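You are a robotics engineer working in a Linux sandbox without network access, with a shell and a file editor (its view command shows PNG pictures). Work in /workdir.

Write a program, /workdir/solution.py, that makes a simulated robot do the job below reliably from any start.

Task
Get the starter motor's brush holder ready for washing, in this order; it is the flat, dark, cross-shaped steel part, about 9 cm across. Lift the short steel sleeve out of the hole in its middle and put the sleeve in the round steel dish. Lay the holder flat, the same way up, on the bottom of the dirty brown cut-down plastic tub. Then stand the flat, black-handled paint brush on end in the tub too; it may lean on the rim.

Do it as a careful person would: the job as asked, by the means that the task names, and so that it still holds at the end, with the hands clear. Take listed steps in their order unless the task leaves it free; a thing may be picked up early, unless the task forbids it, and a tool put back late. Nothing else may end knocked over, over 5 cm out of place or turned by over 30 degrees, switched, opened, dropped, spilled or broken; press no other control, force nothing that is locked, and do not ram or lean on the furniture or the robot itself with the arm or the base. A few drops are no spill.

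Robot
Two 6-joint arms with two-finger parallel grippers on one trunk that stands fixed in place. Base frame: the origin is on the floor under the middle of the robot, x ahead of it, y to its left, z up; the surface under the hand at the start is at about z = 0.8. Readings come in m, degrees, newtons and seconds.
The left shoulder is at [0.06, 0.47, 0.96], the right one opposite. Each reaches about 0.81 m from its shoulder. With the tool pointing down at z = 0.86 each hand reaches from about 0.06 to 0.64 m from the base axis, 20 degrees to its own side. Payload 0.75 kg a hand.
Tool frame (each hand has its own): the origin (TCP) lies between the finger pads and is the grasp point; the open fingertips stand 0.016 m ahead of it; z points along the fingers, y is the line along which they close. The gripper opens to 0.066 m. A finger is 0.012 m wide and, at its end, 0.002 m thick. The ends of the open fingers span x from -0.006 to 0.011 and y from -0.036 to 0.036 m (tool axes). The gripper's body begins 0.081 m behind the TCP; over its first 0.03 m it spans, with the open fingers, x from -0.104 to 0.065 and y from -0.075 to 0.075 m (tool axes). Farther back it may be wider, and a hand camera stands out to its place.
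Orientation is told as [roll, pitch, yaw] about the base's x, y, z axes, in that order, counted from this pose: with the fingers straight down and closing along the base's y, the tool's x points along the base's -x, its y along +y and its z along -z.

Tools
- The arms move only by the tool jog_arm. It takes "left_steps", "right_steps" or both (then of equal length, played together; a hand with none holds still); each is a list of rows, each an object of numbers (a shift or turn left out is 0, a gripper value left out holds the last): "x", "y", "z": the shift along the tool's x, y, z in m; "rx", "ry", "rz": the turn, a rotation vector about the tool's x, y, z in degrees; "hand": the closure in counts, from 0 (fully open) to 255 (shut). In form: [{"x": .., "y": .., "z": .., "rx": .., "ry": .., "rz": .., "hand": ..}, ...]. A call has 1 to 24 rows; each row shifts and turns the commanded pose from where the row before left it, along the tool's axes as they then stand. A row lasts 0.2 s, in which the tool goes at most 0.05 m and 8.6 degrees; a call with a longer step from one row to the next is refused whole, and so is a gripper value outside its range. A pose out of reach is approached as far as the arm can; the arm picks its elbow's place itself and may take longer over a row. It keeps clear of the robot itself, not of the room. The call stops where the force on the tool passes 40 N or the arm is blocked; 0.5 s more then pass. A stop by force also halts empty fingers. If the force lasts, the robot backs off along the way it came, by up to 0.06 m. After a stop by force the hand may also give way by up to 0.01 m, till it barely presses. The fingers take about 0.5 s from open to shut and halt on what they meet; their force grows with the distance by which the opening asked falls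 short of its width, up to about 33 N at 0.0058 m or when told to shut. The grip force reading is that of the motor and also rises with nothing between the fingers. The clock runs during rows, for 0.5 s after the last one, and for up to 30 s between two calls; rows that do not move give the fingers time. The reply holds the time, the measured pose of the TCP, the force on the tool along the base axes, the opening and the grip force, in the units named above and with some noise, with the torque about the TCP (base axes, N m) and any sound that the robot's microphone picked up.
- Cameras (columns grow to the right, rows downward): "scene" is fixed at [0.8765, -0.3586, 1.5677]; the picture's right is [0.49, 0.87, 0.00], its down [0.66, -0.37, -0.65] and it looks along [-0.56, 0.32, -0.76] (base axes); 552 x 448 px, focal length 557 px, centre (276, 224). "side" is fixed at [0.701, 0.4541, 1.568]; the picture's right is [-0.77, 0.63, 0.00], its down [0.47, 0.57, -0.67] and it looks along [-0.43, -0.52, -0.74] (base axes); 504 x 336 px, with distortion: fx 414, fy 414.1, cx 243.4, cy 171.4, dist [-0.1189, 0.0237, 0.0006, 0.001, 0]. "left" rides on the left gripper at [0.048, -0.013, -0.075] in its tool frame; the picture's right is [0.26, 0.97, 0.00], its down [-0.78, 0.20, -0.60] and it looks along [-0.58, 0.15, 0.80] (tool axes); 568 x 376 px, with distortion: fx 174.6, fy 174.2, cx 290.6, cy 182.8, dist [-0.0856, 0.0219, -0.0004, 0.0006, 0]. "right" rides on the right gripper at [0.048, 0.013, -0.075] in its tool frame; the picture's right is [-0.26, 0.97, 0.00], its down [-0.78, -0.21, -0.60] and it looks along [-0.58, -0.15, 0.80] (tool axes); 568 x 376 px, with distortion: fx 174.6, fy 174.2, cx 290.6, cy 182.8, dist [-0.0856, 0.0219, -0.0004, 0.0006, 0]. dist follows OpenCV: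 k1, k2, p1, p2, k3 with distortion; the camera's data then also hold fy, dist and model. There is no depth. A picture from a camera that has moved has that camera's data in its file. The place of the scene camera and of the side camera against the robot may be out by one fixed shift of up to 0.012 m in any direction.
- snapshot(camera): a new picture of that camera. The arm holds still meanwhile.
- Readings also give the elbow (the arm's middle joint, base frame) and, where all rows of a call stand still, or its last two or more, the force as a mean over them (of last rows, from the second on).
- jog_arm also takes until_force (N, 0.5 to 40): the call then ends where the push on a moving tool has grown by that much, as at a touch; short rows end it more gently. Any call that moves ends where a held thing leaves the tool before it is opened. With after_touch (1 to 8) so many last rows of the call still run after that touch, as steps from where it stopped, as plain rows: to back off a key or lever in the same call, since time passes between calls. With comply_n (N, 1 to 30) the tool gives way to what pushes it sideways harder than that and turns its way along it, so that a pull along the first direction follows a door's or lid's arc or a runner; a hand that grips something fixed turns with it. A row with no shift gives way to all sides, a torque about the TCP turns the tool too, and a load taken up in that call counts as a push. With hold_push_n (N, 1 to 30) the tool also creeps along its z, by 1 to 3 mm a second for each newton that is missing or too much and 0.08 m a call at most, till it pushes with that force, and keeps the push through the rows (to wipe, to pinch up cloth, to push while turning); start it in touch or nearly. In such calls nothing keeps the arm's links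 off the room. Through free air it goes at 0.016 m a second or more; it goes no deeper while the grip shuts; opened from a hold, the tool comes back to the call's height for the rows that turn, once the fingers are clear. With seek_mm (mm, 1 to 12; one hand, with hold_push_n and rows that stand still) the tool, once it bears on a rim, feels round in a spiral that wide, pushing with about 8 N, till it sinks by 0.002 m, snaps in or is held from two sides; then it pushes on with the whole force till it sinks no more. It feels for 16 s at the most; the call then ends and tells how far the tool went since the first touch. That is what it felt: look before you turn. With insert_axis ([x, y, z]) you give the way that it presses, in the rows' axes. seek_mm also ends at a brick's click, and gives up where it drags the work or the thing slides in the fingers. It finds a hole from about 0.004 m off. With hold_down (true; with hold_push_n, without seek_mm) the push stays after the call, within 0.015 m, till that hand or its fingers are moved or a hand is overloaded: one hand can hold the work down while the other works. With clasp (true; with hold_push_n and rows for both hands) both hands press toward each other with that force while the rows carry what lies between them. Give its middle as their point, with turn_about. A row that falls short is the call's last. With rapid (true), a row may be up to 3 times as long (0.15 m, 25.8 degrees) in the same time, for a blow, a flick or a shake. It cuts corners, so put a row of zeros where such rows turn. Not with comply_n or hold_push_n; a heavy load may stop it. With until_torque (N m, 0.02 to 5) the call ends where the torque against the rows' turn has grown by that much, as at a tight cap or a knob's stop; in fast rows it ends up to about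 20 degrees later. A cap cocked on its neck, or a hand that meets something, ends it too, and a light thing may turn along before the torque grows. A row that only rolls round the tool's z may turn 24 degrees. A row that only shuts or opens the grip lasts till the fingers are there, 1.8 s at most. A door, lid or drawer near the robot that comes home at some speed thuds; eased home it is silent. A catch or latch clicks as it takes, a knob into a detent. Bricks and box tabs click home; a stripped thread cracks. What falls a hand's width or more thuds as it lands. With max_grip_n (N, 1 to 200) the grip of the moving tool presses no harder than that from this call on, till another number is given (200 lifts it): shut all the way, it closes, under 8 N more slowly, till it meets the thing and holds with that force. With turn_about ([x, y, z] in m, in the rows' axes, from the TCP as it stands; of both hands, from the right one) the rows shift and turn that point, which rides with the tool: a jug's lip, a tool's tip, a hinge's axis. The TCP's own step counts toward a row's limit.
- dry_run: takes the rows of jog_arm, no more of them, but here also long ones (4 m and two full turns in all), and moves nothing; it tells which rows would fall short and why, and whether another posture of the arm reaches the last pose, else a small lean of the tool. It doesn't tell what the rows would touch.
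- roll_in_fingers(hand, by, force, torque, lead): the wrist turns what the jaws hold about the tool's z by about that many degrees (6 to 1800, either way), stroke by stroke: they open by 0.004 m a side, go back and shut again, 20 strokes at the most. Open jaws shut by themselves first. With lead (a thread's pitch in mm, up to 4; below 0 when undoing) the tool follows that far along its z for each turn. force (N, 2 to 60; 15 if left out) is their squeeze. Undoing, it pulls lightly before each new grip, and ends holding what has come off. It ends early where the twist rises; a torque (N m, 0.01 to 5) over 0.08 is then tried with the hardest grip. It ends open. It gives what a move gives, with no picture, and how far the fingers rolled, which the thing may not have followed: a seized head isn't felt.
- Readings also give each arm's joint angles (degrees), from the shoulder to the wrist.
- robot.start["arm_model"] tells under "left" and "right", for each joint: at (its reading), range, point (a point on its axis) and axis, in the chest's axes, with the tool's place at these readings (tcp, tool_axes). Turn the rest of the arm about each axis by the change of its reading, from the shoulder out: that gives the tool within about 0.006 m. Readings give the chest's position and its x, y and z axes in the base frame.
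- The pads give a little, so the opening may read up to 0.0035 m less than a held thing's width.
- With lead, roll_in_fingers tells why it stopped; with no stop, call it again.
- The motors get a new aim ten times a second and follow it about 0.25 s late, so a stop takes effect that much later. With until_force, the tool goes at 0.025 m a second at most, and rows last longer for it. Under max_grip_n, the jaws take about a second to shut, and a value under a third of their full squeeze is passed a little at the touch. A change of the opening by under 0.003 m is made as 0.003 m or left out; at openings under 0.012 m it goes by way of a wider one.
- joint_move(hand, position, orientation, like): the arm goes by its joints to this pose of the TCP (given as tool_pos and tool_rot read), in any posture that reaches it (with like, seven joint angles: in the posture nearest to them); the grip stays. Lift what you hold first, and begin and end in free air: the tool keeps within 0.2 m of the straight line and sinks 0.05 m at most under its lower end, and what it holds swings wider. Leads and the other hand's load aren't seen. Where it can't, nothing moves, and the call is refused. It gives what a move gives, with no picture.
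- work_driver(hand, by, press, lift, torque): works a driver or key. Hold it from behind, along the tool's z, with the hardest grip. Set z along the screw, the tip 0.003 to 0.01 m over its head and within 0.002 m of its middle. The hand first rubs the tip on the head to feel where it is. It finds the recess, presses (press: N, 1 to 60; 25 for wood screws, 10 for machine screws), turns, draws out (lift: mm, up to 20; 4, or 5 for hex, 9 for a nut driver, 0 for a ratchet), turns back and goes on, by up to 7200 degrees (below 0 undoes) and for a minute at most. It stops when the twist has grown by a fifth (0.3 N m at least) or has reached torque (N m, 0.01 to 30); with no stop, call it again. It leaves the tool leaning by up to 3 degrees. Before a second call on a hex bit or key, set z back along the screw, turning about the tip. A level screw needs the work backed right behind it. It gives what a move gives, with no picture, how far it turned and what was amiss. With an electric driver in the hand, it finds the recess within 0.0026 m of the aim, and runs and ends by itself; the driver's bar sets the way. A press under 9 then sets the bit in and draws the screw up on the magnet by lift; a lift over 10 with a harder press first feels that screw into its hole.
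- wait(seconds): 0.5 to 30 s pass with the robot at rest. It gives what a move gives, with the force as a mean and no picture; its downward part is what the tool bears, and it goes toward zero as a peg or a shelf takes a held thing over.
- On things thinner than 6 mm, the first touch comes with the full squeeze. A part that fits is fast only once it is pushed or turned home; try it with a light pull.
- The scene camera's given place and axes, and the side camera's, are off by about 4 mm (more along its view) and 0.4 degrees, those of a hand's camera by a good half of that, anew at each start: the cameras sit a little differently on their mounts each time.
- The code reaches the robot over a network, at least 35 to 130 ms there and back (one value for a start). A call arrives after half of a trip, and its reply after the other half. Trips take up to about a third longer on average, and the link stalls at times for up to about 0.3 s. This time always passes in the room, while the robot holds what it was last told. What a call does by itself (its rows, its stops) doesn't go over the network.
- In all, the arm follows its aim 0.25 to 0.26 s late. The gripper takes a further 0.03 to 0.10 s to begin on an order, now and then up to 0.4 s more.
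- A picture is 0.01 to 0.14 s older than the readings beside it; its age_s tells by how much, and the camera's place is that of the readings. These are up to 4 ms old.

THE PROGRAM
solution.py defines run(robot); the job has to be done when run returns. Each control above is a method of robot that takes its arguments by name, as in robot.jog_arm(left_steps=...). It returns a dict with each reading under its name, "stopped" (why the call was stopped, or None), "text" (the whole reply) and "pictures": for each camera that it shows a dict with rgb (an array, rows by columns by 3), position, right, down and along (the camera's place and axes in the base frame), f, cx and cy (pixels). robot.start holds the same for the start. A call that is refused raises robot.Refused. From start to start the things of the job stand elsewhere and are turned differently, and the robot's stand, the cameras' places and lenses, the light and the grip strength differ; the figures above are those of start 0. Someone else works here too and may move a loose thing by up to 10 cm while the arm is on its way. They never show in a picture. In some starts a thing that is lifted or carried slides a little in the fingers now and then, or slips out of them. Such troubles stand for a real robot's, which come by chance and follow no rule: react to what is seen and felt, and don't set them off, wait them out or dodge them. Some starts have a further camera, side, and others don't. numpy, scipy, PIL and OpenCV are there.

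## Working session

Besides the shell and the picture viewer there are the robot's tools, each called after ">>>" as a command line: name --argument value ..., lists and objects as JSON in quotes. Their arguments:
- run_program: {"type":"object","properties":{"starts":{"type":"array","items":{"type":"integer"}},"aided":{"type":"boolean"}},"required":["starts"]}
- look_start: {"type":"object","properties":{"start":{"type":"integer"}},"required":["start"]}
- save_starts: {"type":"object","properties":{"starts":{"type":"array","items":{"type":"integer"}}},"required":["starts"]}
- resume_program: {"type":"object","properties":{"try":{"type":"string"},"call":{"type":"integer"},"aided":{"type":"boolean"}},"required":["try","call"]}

Start 0 reads:
time: 0.0
left_tool_pos: [0.2731, 0.098, 1.06]
left_tool_rot: [0.5, 0.4, 0.0]
left_contact_force: [-1.3, -0.1, 0.0]
left_ft_torque: [-0.01, 0.01, 0.01]
left_width: 0.066
left_finger_force: 0.1
left_joint angles: [60.2, 14.3, 0.0, 71.1, 0.1, 95.2, 60.1]
left_elbow: [0.126, 0.3559, 1.2359]
right_tool_pos: [0.3118, -0.1677, 1.0609]
right_tool_rot: [-0.4, 0.4, 0.1]
right_contact_force: [0.3, -0.3, 0.4]
right_ft_torque: [0.02, -0.01, 0.01]
right_width: 0.066
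right_finger_force: 0.1
right_joint angles: [50.1, 7.0, 0.0, 81.0, 0.1, 92.5, 50.0]
right_elbow: [0.1209, -0.3971, 1.2501]
chest position: [0.0001, 0.0, 0.96]
chest axes: [[1.0, 0.0, 0.0], [0.0, 1.0, 0.0], [0.0, 0.0, 1.0]]
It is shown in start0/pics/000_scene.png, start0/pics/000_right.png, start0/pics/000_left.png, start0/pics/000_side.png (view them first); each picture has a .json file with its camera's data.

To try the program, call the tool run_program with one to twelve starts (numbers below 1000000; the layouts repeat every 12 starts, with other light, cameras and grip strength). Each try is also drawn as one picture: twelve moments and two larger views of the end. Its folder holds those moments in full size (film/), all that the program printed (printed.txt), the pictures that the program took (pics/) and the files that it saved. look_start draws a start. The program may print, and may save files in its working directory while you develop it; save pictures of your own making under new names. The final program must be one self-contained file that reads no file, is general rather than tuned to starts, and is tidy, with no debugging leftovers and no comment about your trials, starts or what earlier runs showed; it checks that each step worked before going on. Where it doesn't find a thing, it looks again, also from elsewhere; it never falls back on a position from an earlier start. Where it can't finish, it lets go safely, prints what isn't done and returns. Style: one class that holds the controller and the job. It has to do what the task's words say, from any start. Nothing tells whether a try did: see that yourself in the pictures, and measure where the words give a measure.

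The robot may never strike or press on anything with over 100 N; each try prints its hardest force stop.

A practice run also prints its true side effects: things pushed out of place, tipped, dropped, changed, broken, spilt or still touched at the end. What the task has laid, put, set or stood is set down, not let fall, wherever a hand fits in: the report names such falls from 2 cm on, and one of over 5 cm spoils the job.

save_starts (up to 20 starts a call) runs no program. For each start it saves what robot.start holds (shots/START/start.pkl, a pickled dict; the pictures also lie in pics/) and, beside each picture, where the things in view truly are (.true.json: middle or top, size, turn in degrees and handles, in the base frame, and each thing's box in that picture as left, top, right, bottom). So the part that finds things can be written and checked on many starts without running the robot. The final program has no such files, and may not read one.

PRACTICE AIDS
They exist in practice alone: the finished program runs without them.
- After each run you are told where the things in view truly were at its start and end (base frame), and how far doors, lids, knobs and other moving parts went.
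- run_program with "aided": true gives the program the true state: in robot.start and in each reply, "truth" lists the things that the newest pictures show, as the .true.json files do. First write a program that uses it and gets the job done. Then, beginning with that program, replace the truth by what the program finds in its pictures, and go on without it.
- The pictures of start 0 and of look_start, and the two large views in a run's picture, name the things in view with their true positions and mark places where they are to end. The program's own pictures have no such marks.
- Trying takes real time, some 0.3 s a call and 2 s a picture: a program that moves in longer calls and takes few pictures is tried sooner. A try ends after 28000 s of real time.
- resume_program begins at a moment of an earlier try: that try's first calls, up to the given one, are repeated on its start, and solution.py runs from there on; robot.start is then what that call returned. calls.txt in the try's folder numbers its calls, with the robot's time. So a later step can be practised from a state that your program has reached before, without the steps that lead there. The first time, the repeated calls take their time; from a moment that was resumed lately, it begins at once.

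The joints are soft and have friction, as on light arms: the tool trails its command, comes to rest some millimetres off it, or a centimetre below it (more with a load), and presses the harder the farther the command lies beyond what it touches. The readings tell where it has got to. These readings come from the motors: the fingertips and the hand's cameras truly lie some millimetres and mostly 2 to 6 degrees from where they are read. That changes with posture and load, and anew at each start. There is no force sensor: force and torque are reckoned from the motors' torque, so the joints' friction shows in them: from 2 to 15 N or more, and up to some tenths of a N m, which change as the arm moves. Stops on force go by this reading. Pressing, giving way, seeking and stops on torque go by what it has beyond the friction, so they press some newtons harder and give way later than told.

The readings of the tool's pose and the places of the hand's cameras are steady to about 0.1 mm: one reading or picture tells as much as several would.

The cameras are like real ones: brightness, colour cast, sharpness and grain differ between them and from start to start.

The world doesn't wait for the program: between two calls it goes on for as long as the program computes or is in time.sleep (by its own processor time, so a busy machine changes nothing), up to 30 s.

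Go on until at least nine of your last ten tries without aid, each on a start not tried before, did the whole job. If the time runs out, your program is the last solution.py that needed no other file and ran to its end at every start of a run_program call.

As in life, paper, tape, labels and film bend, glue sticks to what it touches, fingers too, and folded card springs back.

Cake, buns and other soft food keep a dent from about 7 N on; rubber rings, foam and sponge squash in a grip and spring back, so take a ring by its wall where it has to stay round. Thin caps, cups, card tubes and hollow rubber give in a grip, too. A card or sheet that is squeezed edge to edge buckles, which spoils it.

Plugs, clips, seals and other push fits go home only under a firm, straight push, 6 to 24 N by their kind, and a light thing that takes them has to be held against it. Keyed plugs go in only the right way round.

```bash
cd /workdir; ls -laR . | head -60; cat start0/pics/*.json; nproc; free -g; python3 -c "import cv2,scipy,numpy;print(cv2.__version__,scipy.__version__,numpy.__version__)"; python3 --version
```

```text
.:
total 16
drwxr-xr-x  4 agent agent 4096 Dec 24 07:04 .
drwxr-xr-x 22 root  root  4096 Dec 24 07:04 ..
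drwxr-xr-x  2 agent agent 4096 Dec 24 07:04 pics
drwxr-xr-x  3 agent agent 4096 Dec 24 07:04 start0

./pics:
total 8
drwxr-xr-x 2 agent agent 4096 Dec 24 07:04 .
drwxr-xr-x 4 agent agent 4096 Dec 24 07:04 ..

./start0:
total 12
drwxr-xr-x 3 agent agent 4096 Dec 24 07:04 .
drwxr-xr-x 4 agent agent 4096 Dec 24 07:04 ..
drwxr-xr-x 2 agent agent 4096 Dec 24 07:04 pics

./start0/pics:
total 1280
drwxr-xr-x 2 agent agent   4096 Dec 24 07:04 .
drwxr-xr-x 3 agent agent   4096 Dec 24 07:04 ..
-rw-r--r-- 1 agent agent    276 Jan  1  1970 000_left.json
-rw-r--r-- 1 agent agent 312824 Jan  1  1970 000_left.png
-rw-r--r-- 1 agent agent    279 Jan  1  1970 000_right.json
-rw-r--r-- 1 agent agent 293560 Jan  1  1970 000_right.png
-rw-r--r-- 1 agent agent    197 Jan  1  1970 000_scene.json
-rw-r--r-- 1 agent agent 401146 Jan  1  1970 000_scene.png
-rw-r--r-- 1 agent agent    273 Jan  1  1970 000_side.json
-rw-r--r-- 1 agent agent 270487 Jan  1  1970 000_side.png
{"position": [0.2264, 0.0842, 1.135], "right": [-0.2551, 0.9669, 0.0095], "down": [0.7794, 0.1997, 0.5938], "along": [0.5722, 0.1589, -0.8045], "f": 174.6, "cx": 290.6, "cy": 182.8, "fy": 174.2, "dist": [-0.0856, 0.0219, -0.0004, 0.0006, 0], "model": "radial", "age_s": 0.083}{"position": [0.265, -0.1559, 1.1363], "right": [0.2536, 0.9673, -0.0096], "down": [0.7806, -0.1989, 0.5926], "along": [0.5713, -0.1578, -0.8054], "f": 174.6, "cx": 290.6, "cy": 182.8, "fy": 174.2, "dist": [-0.0856, 0.0219, -0.0004, 0.0006, 0], "model": "radial", "age_s": 0.091}{"position": [0.8765, -0.3586, 1.5677], "right": [0.4912, 0.871, 0.0], "down": [0.6633, -0.3741, -0.6482], "along": [-0.5646, 0.3184, -0.7615], "f": 556.9, "cx": 276.0, "cy": 224.0, "age_s": 0.087}{"position": [0.701, 0.4541, 1.568], "right": [-0.7747, 0.6323, 0.0], "down": [0.4678, 0.5731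, -0.6728], "along": [-0.4254, -0.5213, -0.7398], "f": 414.0, "cx": 243.4, "cy": 171.4, "fy": 414.1, "dist": [-0.1189, 0.0237, 0.0006, 0.001, 0], "model": "radial", "age_s": 0.085}2
               total        used        free      shared  buff/cache   available
Mem:               3           0           3           0           0           3
Swap:              0           0           0
4.12.0 1.16.1 2.3.5
Python 3.13.15
```

View /workdir/start0/pics/000_scene.png

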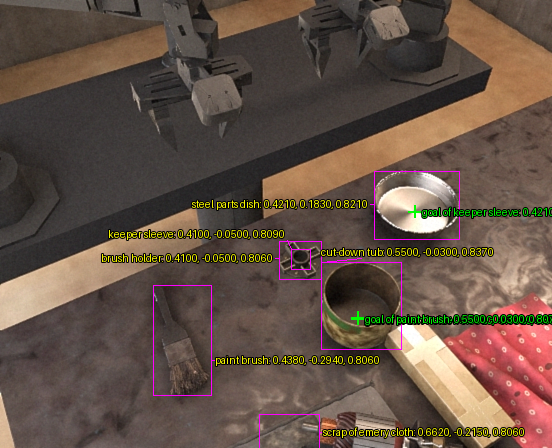

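View /workdir/start0/pics/000_right.png

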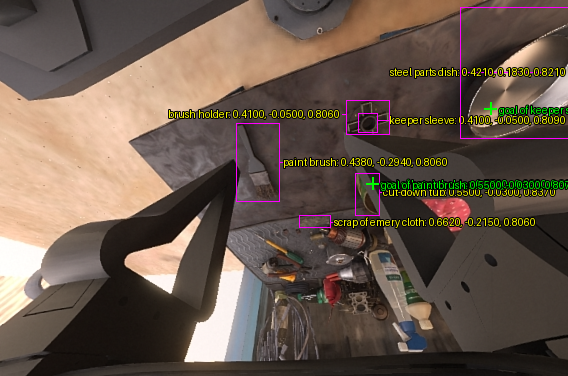

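View /workdir/start0/pics/000_left.png

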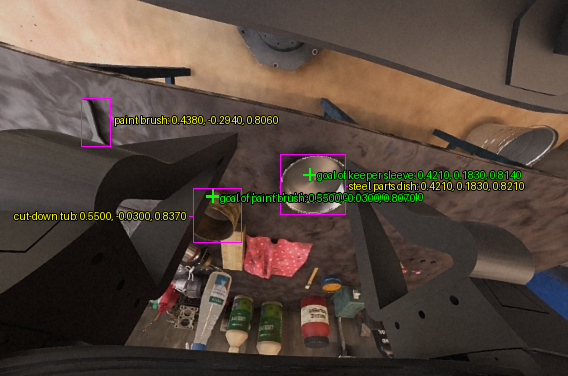

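View /workdir/start0/pics/000_side.png

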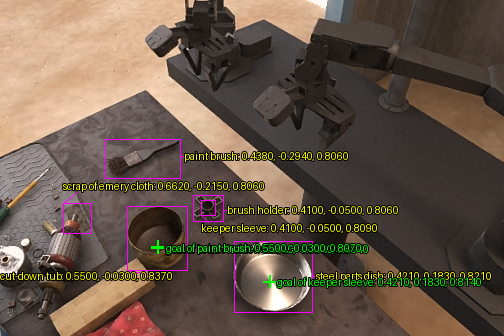

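>>> save_starts --starts '[0,1,2,3,4,5,6,7,8,9,10,11,12,13,14,15,16,17,18,19]'

```text
shots/0: start.pkl, pics/000_scene.true.json, pics/000_right.true.json, pics/000_left.true.json, pics/000_side.true.json
shots/1: start.pkl, pics/000_scene.true.json, pics/000_right.true.json, pics/000_left.true.json, pics/000_side.true.json
shots/2: start.pkl, pics/000_scene.true.json, pics/000_right.true.json, pics/000_left.true.json, pics/000_side.true.json
shots/3: start.pkl, pics/000_scene.true.json, pics/000_right.true.json, pics/000_left.true.json, pics/000_side.true.json
shots/4: start.pkl, pics/000_scene.true.json, pics/000_right.true.json, pics/000_left.true.json, pics/000_side.true.json
shots/5: start.pkl, pics/000_scene.true.json, pics/000_right.true.json, pics/000_left.true.json, pics/000_side.true.json
shots/6: start.pkl, pics/000_scene.true.json, pics/000_right.true.json, pics/000_left.true.json, pics/000_side.true.json
shots/7: start.pkl, pics/000_scene.true.json, pics/000_right.true.json, pics/000_left.true.json, pics/000_side.true.json
shots/8: start.pkl, pics/000_scene.true.json, pics/000_right.true.json, pics/000_left.true.json, pics/000_side.true.json
shots/9: start.pkl, pics/000_scene.true.json, pics/000_right.true.json, pics/000_left.true.json, pics/000_side.true.json
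shots/10: start.pkl, pics/000_scene.true.json, pics/000_right.true.json, pics/000_left.true.json, pics/000_side.true.json
shots/11: start.pkl, pics/000_scene.true.json, pics/000_right.true.json, pics/000_left.true.json, pics/000_side.true.json
shots/12: start.pkl, pics/000_scene.true.json, pics/000_right.true.json, pics/000_left.true.json, pics/000_side.true.json
shots/13: start.pkl, pics/000_scene.true.json, pics/000_right.true.json, pics/000_left.true.json, pics/000_side.true.json
shots/14: start.pkl, pics/000_scene.true.json, pics/000_right.true.json, pics/000_left.true.json, pics/000_side.true.json
shots/15: start.pkl, pics/000_scene.true.json, pics/000_right.true.json, pics/000_left.true.json, pics/000_side.true.json
shots/16: start.pkl, pics/000_scene.true.json, pics/000_right.true.json, pics/000_left.true.json, pics/000_side.true.json
shots/17: start.pkl, pics/000_scene.true.json, pics/000_right.true.json, pics/000_left.true.json, pics/000_side.true.json
shots/18: start.pkl, pics/000_scene.true.json, pics/000_right.true.json, pics/000_left.true.json, pics/000_side.true.json
shots/19: start.pkl, pics/000_scene.true.json, pics/000_right.true.json, pics/000_left.true.json, pics/000_side.true.json
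```

```bash
cd /workdir; ls shots/0 shots/0/pics; cat shots/0/pics/000_scene.true.json; echo; python3 -c "
import pickle,numpy as np
d=pickle.load(open('shots/0/start.pkl','rb'))
for k,v in d.items():
    if k=='pictures':
        for c,p in v.items(): print(c,{a:(b.shape if hasattr(b,'shape') else b) for a,b in p.items()})
    else: print(k,repr(v))
"
```

```text
shots/0:
pics
start.pkl

shots/0/pics:
000_left.json
000_left.png
000_left.true.json
000_right.json
000_right.png
000_right.true.json
000_scene.json
000_scene.png
000_scene.true.json
000_side.json
000_side.png
000_side.true.json
{"time_s": 0.0, "things": [{"name": "keeper sleeve", "centre": [0.41, -0.05, 0.809], "size": [0.03, 0.03, 0.018], "yaw": -90.0, "tilt": 0, "foot_top_z": [0.8, 0.818], "box": [291, 249, 310, 269]}, {"name": "dish", "top": [0.421, 0.183, 0.814], "size": [0.094, 0.094], "yaw": -64.0}, {"name": "brush holder", "centre": [0.41, -0.05, 0.806], "size": [0.074, 0.074, 0.013], "yaw": -90.0, "tilt": 0, "foot_top_z": [0.8, 0.813], "box": [279, 241, 321, 279]}, {"name": "wash tub", "top": [0.55, -0.03, 0.804], "size": [0.079, 0.079], "yaw": -90.0}, {"name": "paint brush", "centre": [0.438, -0.294, 0.806], "size": [0.197, 0.042, 0.013], "yaw": -6.0, "tilt": 0, "foot_top_z": [0.8, 0.813], "box": [153, 285, 211, 395]}, {"name": "cut-down tub", "centre": [0.55, -0.03, 0.837], "size": [0.114, 0.111, 0.074], "yaw": -90.0, "tilt": 0, "foot_top_z": [0.8, 0.874], "box": [321, 262, 401, 349]}, {"name": "steel parts dish", "centre": [0.421, 0.183, 0.821], "size": [0.15, 0.146, 0.042], "yaw": -64.0, "tilt": 0, "foot_top_z": [0.8, 0.842], "box": [374, 171, 459, 239]}, {"name": "scrap of emery cloth", "centre": [0.662, -0.215, 0.806], "corners": [[0.682, -0.174, 0.807], [0.646, -0.172, 0.805], [0.642, -0.257,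 0.807], [0.679, -0.258, 0.806]], "top_z": 0.809, "own_corners": [[0.646, -0.172, 0.805], [0.642, -0.257, 0.807], [0.679, -0.258, 0.806], [0.682, -0.174, 0.807]], "lies_open": 0.94, "box": [259, 414, 319, 448]}]}
stopped None
text 'time: 0.0\nleft_tool_pos: [0.2731, 0.098, 1.06]\nleft_tool_rot: [0.5, 0.4, 0.0]\nleft_contact_force: [-1.3, -0.1, 0.0]\nleft_ft_torque: [-0.01, 0.01, 0.01]\nleft_width: 0.066\nleft_finger_force: 0.1\nleft_joint angles: [60.2, 14.3, 0.0, 71.1, 0.1, 95.2, 60.1]\nleft_elbow: [0.126, 0.3559, 1.2359]\nright_tool_pos: [0.3118, -0.1677, 1.0609]\nright_tool_rot: [-0.4, 0.4, 0.1]\nright_contact_force: [0.3, -0.3, 0.4]\nright_ft_torque: [0.02, -0.01, 0.01]\nright_width: 0.066\nright_finger_force: 0.1\nright_joint angles: [50.1, 7.0, 0.0, 81.0, 0.1, 92.5, 50.0]\nright_elbow: [0.1209, -0.3971, 1.2501]\nchest position: [0.0001, 0.0, 0.96]\nchest axes: [[1.0, 0.0, 0.0], [0.0, 1.0, 0.0], [0.0, 0.0, 1.0]]'
time 0.0
left_tool_pos [0.2731, 0.098, 1.06]
left_tool_rot [0.5, 0.4, 0.0]
left_contact_force [-1.3, -0.1, 0.0]
left_ft_torque [-0.01, 0.01, 0.01]
left_width 0.066
left_finger_force 0.1
left_joint angles [60.2, 14.3, 0.0, 71.1, 0.1, 95.2, 60.1]
left_elbow [0.126, 0.3559, 1.2359]
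right_tool_pos [0.3118, -0.1677, 1.0609]
right_tool_rot [-0.4, 0.4, 0.1]
right_contact_force [0.3, -0.3, 0.4]
right_ft_torque [0.02, -0.01, 0.01]
right_width 0.066
right_finger_force 0.1
right_joint angles [50.1, 7.0, 0.0, 81.0, 0.1, 92.5, 50.0]
right_elbow [0.1209, -0.3971, 1.2501]
chest position [0.0001, 0.0, 0.96]
chest axes [[1.0, 0.0, 0.0], [0.0, 1.0, 0.0], [0.0, 0.0, 1.0]]
scene {'position': (3,), 'right': (3,), 'down': (3,), 'along': (3,), 'f': 556.9, 'cx': 276.0, 'cy': 224.0, 'age_s': 0.087, 'rgb': (448, 552, 3)}
right {'position': (3,), 'right': (3,), 'down': (3,), 'along': (3,), 'f': 174.6, 'cx': 290.6, 'cy': 182.8, 'fy': 174.2, 'dist': (5,), 'model': 'radial', 'age_s': 0.091, 'rgb': (376, 568, 3)}
left {'position': (3,), 'right': (3,), 'down': (3,), 'along': (3,), 'f': 174.6, 'cx': 290.6, 'cy': 182.8, 'fy': 174.2, 'dist': (5,), 'model': 'radial', 'age_s': 0.083, 'rgb': (376, 568, 3)}
side {'position': (3,), 'right': (3,), 'down': (3,), 'along': (3,), 'f': 414.0, 'cx': 243.4, 'cy': 171.4, 'fy': 414.1, 'dist': (5,), 'model': 'radial', 'age_s': 0.085, 'rgb': (336, 504, 3)}
arm_model {'left': {'at': [60.16, 14.33, 0.0, 71.13, 0.08, 95.21, 60.09], 'range': [[-175.0, 175.0], [-104.0, 70.0], [0.0, 0.0], [2.0, 178.0], [-175.0, 175.0], [-105.0, 126.0], [-175.0, 175.0]], 'point': [[0.06, 0.47, -0.048], [0.06, 0.47, 0.0], [0.06, 0.47, 0.0], [0.1257, 0.3555, 0.2759], [0.2249, 0.1826, 0.2917], [0.2745, 0.0961, 0.2997], [0.2737, 0.0971, 0.1949]], 'axis': [[0.0, 0.0, -1.0], [0.8674, 0.4976, 0.0], [0.0, 0.0, 0.0], [0.8674, 0.4976, 0.0], [-0.4961, 0.8647, -0.0791], [0.8674, 0.4975, -0.0015], [0.0072, -0.0095, 0.9999]], 'slides': [False, False, False, False, False, False, False], 'tcp': [0.2731, 0.098, 0.0999], 'tool_axes': [[-1.0, 0.0005, 0.0064], [0.0006, 1.0, 0.0095], [-0.0064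, 0.0095, -0.9999]]}, 'right': {'at': [50.14, 7.01, 0.0, 81.04, 0.13, 92.55, 49.96], 'range': [[-175.0, 175.0], [-104.0, 70.0], [0.0, 0.0], [2.0, 178.0], [-175.0, 175.0], [-105.0, 126.0], [-175.0, 175.0]], 'point': [[0.06, -0.47, -0.0481], [0.06, -0.47, 0.0], [0.06, -0.47, 0.0], [0.1214, -0.3965, 0.2905], [0.2495, -0.2431, 0.2973], [0.3135, -0.1664, 0.3007], [0.3126, -0.167, 0.196]], 'axis': [[0.0, 0.0, 1.0], [-0.7676, 0.6409, 0.0], [0.0, 0.0, 0.0], [-0.7676, 0.6409, 0.0], [0.6405, 0.7672, 0.034], [-0.7677, 0.6408, 0.0023], [-0.0084, -0.0066, -0.9999]], 'slides': [False, False, False, False, False, False, False], 'tcp': [0.3119, -0.1677, 0.101], 'tool_axes': [[-1.0, -0.0025, 0.0076], [-0.0025, 1.0, -0.0065], [-0.0076, -0.0066, -1.0]]}}
```

```bash
cd /workdir; mkdir -p dev; cat > dev/lst.py <<'E'
import pickle,json,sys,glob,numpy as np
for s in map(int,sys.argv[1:]):
    d=pickle.load(open(f'shots/{s}/start.pkl','rb'))
    T={}
    for f in glob.glob(f'shots/{s}/pics/*.true.json'):
        for t in json.load(open(f))['things']: T.setdefault(t['name'],t)
    print('---',s,list(d['pictures']), 'scene',d['pictures']['scene']['position'],d['pictures']['scene']['f'],d['pictures']['scene']['rgb'].shape,d['pictures']['left']['f'],d['pictures']['left']['rgb'].shape, d['left_tool_pos'],d['right_tool_pos'],d['chest position'])
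    for n,t in T.items():
        if 'emery' in n: print('   ',n,t['centre']);continue
        print('   ',n,t.get('centre',t.get('top')),t.get('size'),t.get('yaw'),t.get('foot_top_z'))
E
python3 dev/lst.py $(seq 0 14)
```

```text
--- 0 ['scene', 'right', 'left', 'side'] scene [ 0.8765 -0.3586  1.5677] 556.9 (448, 552, 3) 174.6 (376, 568, 3) [0.2731, 0.098, 1.06] [0.3118, -0.1677, 1.0609] [0.0001, 0.0, 0.96]
    keeper sleeve [0.41, -0.05, 0.809] [0.03, 0.03, 0.018] -90.0 [0.8, 0.818]
    dish [0.421, 0.183, 0.814] [0.094, 0.094] -64.0 None
    brush holder [0.41, -0.05, 0.806] [0.074, 0.074, 0.013] -90.0 [0.8, 0.813]
    wash tub [0.55, -0.03, 0.804] [0.079, 0.079] -90.0 None
    paint brush [0.438, -0.294, 0.806] [0.197, 0.042, 0.013] -6.0 [0.8, 0.813]
    cut-down tub [0.55, -0.03, 0.837] [0.114, 0.111, 0.074] -90.0 [0.8, 0.874]
    steel parts dish [0.421, 0.183, 0.821] [0.15, 0.146, 0.042] -64.0 [0.8, 0.842]
    scrap of emery cloth [0.662, -0.215, 0.806]
--- 1 ['scene', 'right', 'left', 'side'] scene [ 1.0604 -0.0361  1.5428] 609.0 (448, 552, 3) 174.6 (376, 568, 3) [0.28, 0.0762, 1.0599] [0.3116, -0.1673, 1.0611] [0.0002, 0.0, 0.9599]
    keeper sleeve [0.41, -0.1, 0.809] [0.03, 0.03, 0.018] -90.0 [0.8, 0.818]
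    dish [0.46, 0.146, 0.814] [0.094, 0.094] -27.0 None
    brush holder [0.41, -0.1, 0.806] [0.074, 0.074, 0.013] -90.0 [0.8, 0.813]
    wash tub [0.532, -0.088, 0.804] [0.079, 0.079] -91.0 None
    paint brush [0.525, -0.328, 0.806] [0.197, 0.042, 0.013] 136.0 [0.8, 0.813]
    cut-down tub [0.532, -0.088, 0.837] [0.114, 0.111, 0.074] -91.0 [0.8, 0.874]
    steel parts dish [0.46, 0.146, 0.821] [0.15, 0.146, 0.042] -27.0 [0.8, 0.842]
    scrap of emery cloth [0.662, -0.265, 0.806]
--- 2 ['scene', 'right', 'left', 'side'] scene [ 0.7599 -0.5912  1.5118] 486.0 (448, 552, 3) 174.6 (376, 568, 3) [0.2847, 0.0551, 1.0594] [0.3093, -0.2825, 1.1015] [0.0, -0.0, 0.96]
    keeper sleeve [0.36, -0.1, 0.809] [0.03, 0.03, 0.018] -90.0 [0.8, 0.818]
    dish [0.332, 0.104, 0.814] [0.094, 0.094] -26.0 None
    brush holder [0.36, -0.1, 0.806] [0.074, 0.074, 0.013] -90.0 [0.8, 0.813]
    paint brush [0.349, -0.359, 0.806] [0.197, 0.042, 0.013] 153.0 [0.8, 0.813]
    cut-down tub [0.5, -0.08, 0.837] [0.114, 0.111, 0.074] -90.0 [0.8, 0.874]
    steel parts dish [0.332, 0.104, 0.821] [0.15, 0.146, 0.042] -26.0 [0.8, 0.842]
    scrap of emery cloth [0.612, -0.265, 0.806]
    carbon brush [0.628, -0.358, 0.811] [0.014, 0.012, 0.014] -80.0 [0.804, 0.818]
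--- 3 ['scene', 'right', 'left', 'side'] scene [0.8712 0.1343 1.5578] 615.4 (448, 552, 3) 174.6 (376, 568, 3) [0.2794, 0.0776, 1.0594] [0.3136, -0.1651, 1.0611] [-0.0003, 0.0, 0.9599]
    keeper sleeve [0.36, -0.05, 0.809] [0.03, 0.03, 0.018] -90.0 [0.8, 0.818]
    dish [0.436, 0.213, 0.814] [0.094, 0.094] 16.0 None
    brush holder [0.36, -0.05, 0.806] [0.074, 0.074, 0.013] -90.0 [0.8, 0.813]
    wash tub [0.5, -0.03, 0.804] [0.079, 0.079] -90.0 None
    paint brush [0.313, -0.278, 0.806] [0.197, 0.042, 0.013] -156.0 [0.8, 0.813]
    cut-down tub [0.5, -0.03, 0.837] [0.114, 0.111, 0.074] -90.0 [0.8, 0.874]
    steel parts dish [0.436, 0.213, 0.821] [0.15, 0.146, 0.042] 16.0 [0.8, 0.842]
    scrap of emery cloth [0.612, -0.215, 0.806]
    carbon brush [0.64, -0.272, 0.811] [0.014, 0.012, 0.014] 10.0 [0.804, 0.818]
    starter armature [0.691, -0.11, 0.834] [0.24, 0.06, 0.06] -131.0 [0.804, 0.864]
    solenoid plunger [0.672, -0.205, 0.813] [0.072, 0.019, 0.019] -80.0 [0.804, 0.823]
--- 4 ['scene', 'right', 'left', 'side'] scene [0.8777 0.4127 1.5517] 615.4 (448, 552, 3) 174.6 (376, 568, 3) [0.3256, 0.1397, 1.06] [0.2721, -0.0998, 1.0601] [-0.0, 0.0001, 0.9599]
    keeper sleeve [0.41, 0.0, 0.809] [0.03, 0.03, 0.018] -90.0 [0.8, 0.818]
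    dish [0.383, 0.245, 0.814] [0.094, 0.094] 50.0 None
    brush holder [0.41, 0.0, 0.806] [0.074, 0.074, 0.013] -90.0 [0.8, 0.813]
    wash tub [0.55, 0.02, 0.804] [0.079, 0.079] -90.0 None
    paint brush [0.496, -0.145, 0.806] [0.197, 0.042, 0.013] -24.0 [0.8, 0.813]
    cut-down tub [0.55, 0.02, 0.837] [0.114, 0.111, 0.074] -90.0 [0.8, 0.874]
    steel parts dish [0.383, 0.245, 0.821] [0.15, 0.146, 0.042] 50.0 [0.8, 0.842]
--- 5 ['scene', 'right', 'left', 'side'] scene [ 0.8934 -0.1521  1.633 ] 615.4 (448, 552, 3) 174.6 (376, 568, 3) [0.2886, 0.0327, 1.0596] [0.4397, -0.3523, 1.0602] [0.0001, 0.0, 0.96]
    keeper sleeve [0.36, -0.1, 0.809] [0.03, 0.03, 0.018] -90.0 [0.8, 0.818]
    dish [0.352, 0.123, 0.814] [0.094, 0.094] -78.0 None
    brush holder [0.36, -0.1, 0.806] [0.074, 0.074, 0.013] -90.0 [0.8, 0.813]
    wash tub [0.5, -0.08, 0.804] [0.079, 0.079] -90.0 None
    paint brush [0.441, -0.352, 0.806] [0.197, 0.042, 0.013] 62.0 [0.8, 0.813]
    cut-down tub [0.5, -0.08, 0.837] [0.114, 0.111, 0.074] -90.0 [0.8, 0.874]
    steel parts dish [0.352, 0.123, 0.821] [0.15, 0.146, 0.042] -78.0 [0.8, 0.842]
    carbon brush [0.628, -0.358, 0.811] [0.014, 0.012, 0.014] -80.0 [0.804, 0.818]
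    scrap of emery cloth [0.612, -0.265, 0.806]
    solenoid plunger [0.671, -0.255, 0.813] [0.072, 0.019, 0.019] -80.0 [0.804, 0.823]
    starter armature [0.691, -0.16, 0.834] [0.24, 0.06, 0.06] -131.0 [0.804, 0.864]
    worn carbon brush [0.727, -0.42, 0.811] [0.011, 0.012, 0.014] -120.0 [0.804, 0.818]
    shaft cap [0.734, -0.27, 0.811] [0.039, 0.027, 0.013] -90.0 [0.804, 0.817]
    rubber ring [0.722, -0.233, 0.806] [0.024, 0.024, 0.004] -90.0 [0.804, 0.808]
    green screwdriver [0.705, -0.406, 0.814] [0.236, 0.022, 0.022] -156.0 [0.8, 0.829]
--- 6 ['scene', 'right', 'left', 'side'] scene [0.8173 0.3472 1.487 ] 615.4 (448, 552, 3) 174.6 (376, 568, 3) [0.274, 0.0963, 1.0596] [0.3052, -0.1801, 1.1227] [0.0001, 0.0001, 0.9601]
    keeper sleeve [0.36, -0.05, 0.809] [0.03, 0.03, 0.018] -90.0 [0.8, 0.818]
    dish [0.34, 0.155, 0.814] [0.094, 0.094] 54.0 None
    brush holder [0.36, -0.05, 0.806] [0.074, 0.074, 0.013] -90.0 [0.8, 0.813]
    wash tub [0.5, -0.03, 0.804] [0.079, 0.079] -90.0 None
    paint brush [0.361, -0.272, 0.806] [0.197, 0.042, 0.013] 32.0 [0.8, 0.813]
    cut-down tub [0.5, -0.03, 0.837] [0.114, 0.111, 0.074] -90.0 [0.8, 0.874]
    steel parts dish [0.34, 0.155, 0.821] [0.15, 0.146, 0.042] 54.0 [0.8, 0.842]
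    scrap of emery cloth [0.612, -0.215, 0.806]
--- 7 ['scene', 'right', 'left', 'side'] scene [0.997  0.0754 1.3803] 615.4 (448, 552, 3) 174.6 (376, 568, 3) [0.2854, 0.0493, 1.0591] [0.2942, -0.1969, 1.112] [0.0002, 0.0001, 0.96]
    keeper sleeve [0.36, -0.1, 0.809] [0.03, 0.03, 0.018] -90.0 [0.8, 0.818]
    dish [0.393, 0.114, 0.814] [0.094, 0.094] 24.0 None
    brush holder [0.36, -0.1, 0.806] [0.074, 0.074, 0.013] -90.0 [0.8, 0.813]
    paint brush [0.372, -0.276, 0.806] [0.197, 0.042, 0.013] -81.0 [0.8, 0.813]
    cut-down tub [0.5, -0.08, 0.837] [0.114, 0.111, 0.074] -90.0 [0.8, 0.874]
    steel parts dish [0.393, 0.114, 0.821] [0.15, 0.146, 0.042] 24.0 [0.8, 0.842]
    scrap of emery cloth [0.612, -0.265, 0.806]
--- 8 ['scene', 'right', 'left', 'side'] scene [0.8841 0.258  1.6156] 615.4 (448, 552, 3) 174.6 (376, 568, 3) [0.2819, 0.0708, 1.0592] [0.3275, -0.134, 1.0597] [0.0002, -0.0001, 0.9601]
    keeper sleeve [0.46, 0.0, 0.809] [0.03, 0.03, 0.018] -90.0 [0.8, 0.818]
    dish [0.525, 0.21, 0.814] [0.094, 0.094] -122.0 None
    brush holder [0.46, 0.0, 0.806] [0.074, 0.074, 0.013] -90.0 [0.8, 0.813]
    wash tub [0.584, -0.056, 0.804] [0.079, 0.079] -9.0 None
    paint brush [0.469, -0.268, 0.806] [0.197, 0.042, 0.013] -174.0 [0.8, 0.813]
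    cut-down tub [0.584, -0.056, 0.837] [0.114, 0.111, 0.074] -9.0 [0.8, 0.874]
    steel parts dish [0.525, 0.21, 0.821] [0.15, 0.146, 0.042] -122.0 [0.8, 0.842]
--- 9 ['scene', 'right', 'left', 'side'] scene [ 1.0656 -0.0144  1.5058] 566.6 (448, 552, 3) 174.6 (376, 568, 3) [0.2779, 0.0836, 1.0879] [0.2989, -0.1904, 1.1349] [-0.0002, -0.0, 0.9602]
    keeper sleeve [0.41, -0.05, 0.809] [0.03, 0.03, 0.018] -90.0 [0.8, 0.818]
    dish [0.517, 0.22, 0.814] [0.094, 0.094] -38.0 None
    brush holder [0.41, -0.05, 0.806] [0.074, 0.074, 0.013] -90.0 [0.8, 0.813]
    wash tub [0.55, -0.03, 0.804] [0.079, 0.079] -90.0 None
    paint brush [0.432, -0.306, 0.806] [0.197, 0.042, 0.013] -42.0 [0.8, 0.813]
    cut-down tub [0.55, -0.03, 0.837] [0.114, 0.111, 0.074] -90.0 [0.8, 0.874]
    steel parts dish [0.517, 0.22, 0.821] [0.15, 0.146, 0.042] -38.0 [0.8, 0.842]
--- 10 ['scene', 'right', 'left', 'side'] scene [ 0.9415 -0.2956  1.5354] 582.0 (448, 552, 3) 174.6 (376, 568, 3) [0.2749, 0.0939, 1.0595] [0.3567, -0.2177, 1.0608] [0.0002, -0.0002, 0.9601]
    keeper sleeve [0.41, -0.05, 0.809] [0.03, 0.03, 0.018] -90.0 [0.8, 0.818]
    dish [0.448, 0.187, 0.814] [0.094, 0.094] 129.0 None
    brush holder [0.41, -0.05, 0.806] [0.074, 0.074, 0.013] -90.0 [0.8, 0.813]
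    wash tub [0.518, -0.106, 0.804] [0.079, 0.079] 1.0 None
    paint brush [0.418, -0.274, 0.806] [0.197, 0.042, 0.013] 32.0 [0.8, 0.813]
    cut-down tub [0.518, -0.106, 0.837] [0.114, 0.111, 0.074] 1.0 [0.8, 0.874]
    steel parts dish [0.448, 0.187, 0.821] [0.15, 0.146, 0.042] 129.0 [0.8, 0.842]
    scrap of emery cloth [0.662, -0.215, 0.806]
    carbon brush [0.678, -0.308, 0.811] [0.014, 0.012, 0.014] -80.0 [0.804, 0.818]
    starter armature [0.741, -0.11, 0.834] [0.24, 0.06, 0.06] -131.0 [0.804, 0.864]
    solenoid plunger [0.722, -0.205, 0.813] [0.072, 0.019, 0.019] -80.0 [0.804, 0.823]
--- 11 ['scene', 'right', 'left', 'side'] scene [0.9246 0.273  1.5064] 615.4 (448, 552, 3) 174.6 (376, 568, 3) [0.2669, 0.1144, 1.0859] [0.2735, -0.0967, 1.0605] [-0.0, 0.0, 0.9602]
    keeper sleeve [0.41, 0.0, 0.809] [0.03, 0.03, 0.018] -90.0 [0.8, 0.818]
    dish [0.345, 0.269, 0.814] [0.094, 0.094] 178.0 None
    brush holder [0.41, 0.0, 0.806] [0.074, 0.074, 0.013] -90.0 [0.8, 0.813]
    wash tub [0.55, 0.02, 0.804] [0.079, 0.079] -90.0 None
    paint brush [0.386, -0.168, 0.806] [0.197, 0.042, 0.013] -56.0 [0.8, 0.813]
    cut-down tub [0.55, 0.02, 0.837] [0.114, 0.111, 0.074] -90.0 [0.8, 0.874]
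    steel parts dish [0.345, 0.269, 0.821] [0.15, 0.146, 0.042] 178.0 [0.8, 0.842]
--- 12 ['scene', 'right', 'left', 'side'] scene [ 0.6616 -0.5106  1.6069] 491.5 (448, 552, 3) 174.6 (376, 568, 3) [0.2698, 0.1075, 1.1133] [0.3022, -0.1848, 1.0859] [-0.0002, -0.0001, 0.96]
    keeper sleeve [0.41, -0.05, 0.809] [0.03, 0.03, 0.018] -90.0 [0.8, 0.818]
    dish [0.421, 0.183, 0.814] [0.094, 0.094] -64.0 None
    brush holder [0.41, -0.05, 0.806] [0.074, 0.074, 0.013] -90.0 [0.8, 0.813]
    wash tub [0.55, -0.03, 0.804] [0.079, 0.079] -90.0 None
    paint brush [0.438, -0.294, 0.806] [0.197, 0.042, 0.013] -6.0 [0.8, 0.813]
    cut-down tub [0.55, -0.03, 0.837] [0.114, 0.111, 0.074] -90.0 [0.8, 0.874]
    steel parts dish [0.421, 0.183, 0.821] [0.15, 0.146, 0.042] -64.0 [0.8, 0.842]
--- 13 ['scene', 'right', 'left', 'side'] scene [1.0056 0.2253 1.5124] 552.6 (448, 552, 3) 174.6 (376, 568, 3) [0.2782, 0.0834, 1.0602] [0.4011, -0.319, 1.0615] [0.0001, 0.0002, 0.9601]
    keeper sleeve [0.41, -0.1, 0.809] [0.03, 0.03, 0.018] -90.0 [0.8, 0.818]
    dish [0.46, 0.146, 0.814] [0.094, 0.094] -27.0 None
    brush holder [0.41, -0.1, 0.806] [0.074, 0.074, 0.013] -90.0 [0.8, 0.813]
    wash tub [0.532, -0.088, 0.804] [0.079, 0.079] -91.0 None
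    paint brush [0.525, -0.329, 0.806] [0.197, 0.042, 0.013] 136.0 [0.8, 0.813]
    cut-down tub [0.532, -0.088, 0.837] [0.114, 0.111, 0.074] -91.0 [0.8, 0.874]
    steel parts dish [0.46, 0.146, 0.821] [0.15, 0.146, 0.042] -27.0 [0.8, 0.842]
    scrap of emery cloth [0.662, -0.265, 0.806]
    carbon brush [0.678, -0.358, 0.811] [0.014, 0.012, 0.014] -80.0 [0.804, 0.818]
    solenoid plunger [0.721, -0.255, 0.813] [0.072, 0.019, 0.019] -80.0 [0.804, 0.823]
    starter armature [0.741, -0.16, 0.834] [0.24, 0.06, 0.06] -131.0 [0.804, 0.864]
    shift fork [0.767, -0.139, 0.868] None None None
--- 14 ['scene', 'right', 'left', 'side'] scene [ 0.9827 -0.2012  1.4749] 615.4 (448, 552, 3) 174.6 (376, 568, 3) [0.2826, 0.0667, 1.0899] [0.2809, -0.2163, 1.1434] [0.0, -0.0, 0.96]
    keeper sleeve [0.36, -0.1, 0.809] [0.03, 0.03, 0.018] -90.0 [0.8, 0.818]
    dish [0.332, 0.104, 0.814] [0.094, 0.094] -26.0 None
    brush holder [0.36, -0.1, 0.806] [0.074, 0.074, 0.013] -90.0 [0.8, 0.813]
    wash tub [0.5, -0.08, 0.804] [0.079, 0.079] -90.0 None
    paint brush [0.349, -0.359, 0.806] [0.197, 0.042, 0.013] 153.0 [0.8, 0.813]
    cut-down tub [0.5, -0.08, 0.837] [0.114, 0.111, 0.074] -90.0 [0.8, 0.874]
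    steel parts dish [0.332, 0.104, 0.821] [0.15, 0.146, 0.042] -26.0 [0.8, 0.842]
```

```bash
cd /workdir; cat > dev/mont.py <<'E'
import sys,cv2,numpy as np
def mont(files,cols,out,scale=1.0,labels=None):
    ims=[cv2.imread(f) if isinstance(f,str) else f for f in files]
    ims=[i for i in ims if i is not None]
    ims=[cv2.resize(i,None,fx=scale,fy=scale,interpolation=cv2.INTER_CUBIC if scale>1 else cv2.INTER_AREA) for i in ims]
    h=max(i.shape[0] for i in ims);w=max(i.shape[1] for i in ims)
    rows=(len(ims)+cols-1)//cols
    M=np.zeros((rows*h,cols*w,3),np.uint8)
    for k,i in enumerate(ims):
        r,c=divmod(k,cols);M[r*h:r*h+i.shape[0],c*w:c*w+i.shape[1]]=i
        cv2.putText(M,str(labels[k]) if labels else str(k),(c*w+3,r*h+14),0,0.5,(0,255,255),1)
    cv2.imwrite(out,M)
if __name__=='__main__':
    mont(sys.argv[4:],int(sys.argv[2]),sys.argv[1],float(sys.argv[3]))
E
python3 dev/mont.py /tmp/a.png 3 1 $(for i in 0 1 2 3 4 5; do echo shots/$i/pics/000_scene.png; done); python3 dev/mont.py /tmp/b.png 3 1 $(for i in 6 7 8 9 10 11; do echo shots/$i/pics/000_scene.png; done)
```

```text
(no output)
```

View /tmp/a.png

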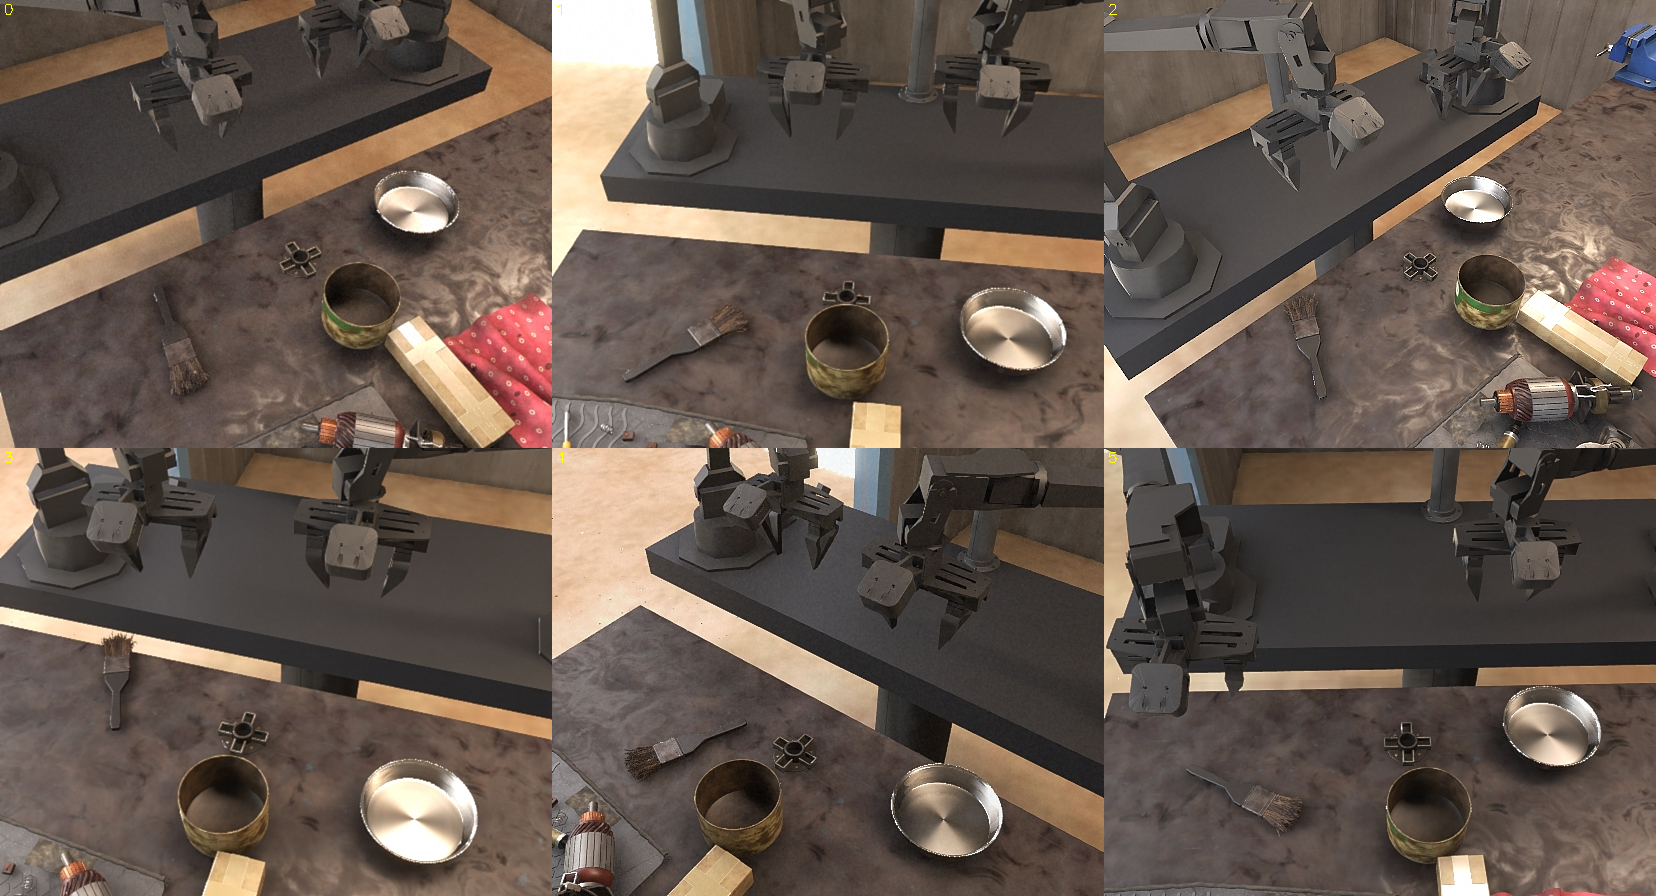

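View /tmp/b.png

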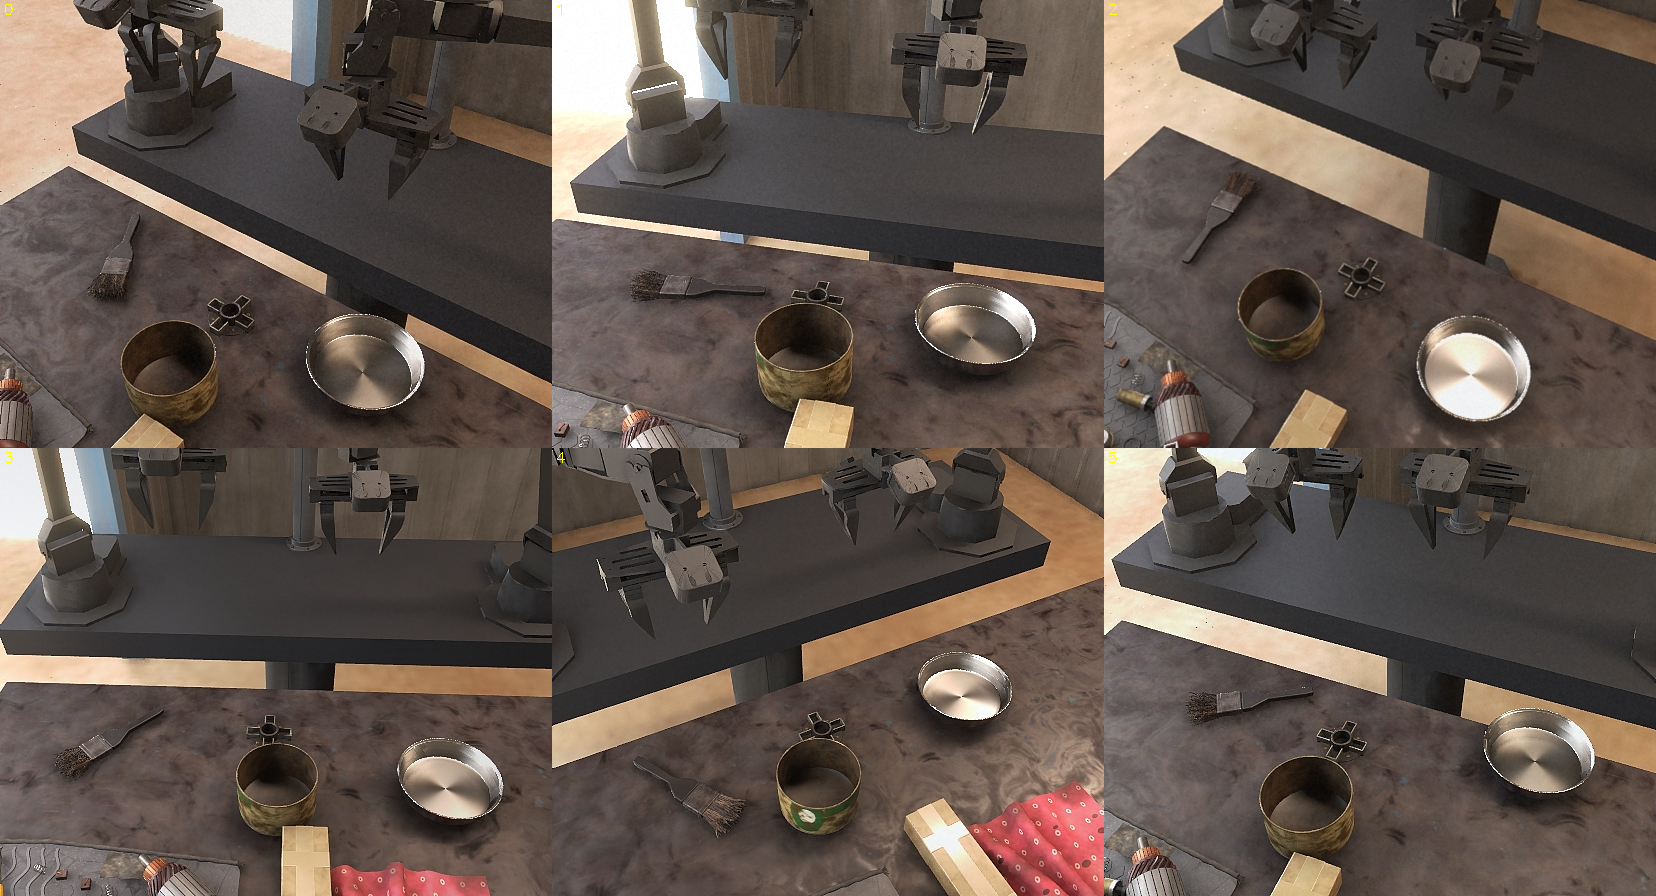

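```bash
cd /workdir; cat > dev/crop.py <<'E'
import sys,json,cv2,numpy as np
sys.path.insert(0,'dev');from mont import mont
name=sys.argv[1];cam=sys.argv[2];sz=int(sys.argv[3]);ims=[];lab=[]
for s in sys.argv[4:]:
    try:T={t['name']:t for t in json.load(open(f'shots/{s}/pics/000_{cam}.true.json'))['things']}
    except: continue
    if name not in T: continue
    b=T[name]['box'];im=cv2.imread(f'shots/{s}/pics/000_{cam}.png')
    c=((b[0]+b[2])/2,(b[1]+b[3])/2);r=max(b[2]-b[0],b[3]-b[1])*0.65
    k=sz/(2*r)
    M=np.array([[k,0,sz/2-k*c[0]],[0,k,sz/2-k*c[1]]])
    w=cv2.warpAffine(im,M,(sz,sz),flags=cv2.INTER_CUBIC)
    w=(255*(w/255.)**0.7).astype(np.uint8)
    ims.append(w);lab.append(s)
mont(ims,1600//sz,'/tmp/a.png',1,lab)
E
python3 dev/crop.py "brush holder" scene 400 3 4 6 8 11 14 15 16 17 18 19 0
```

```text
(no output)
```

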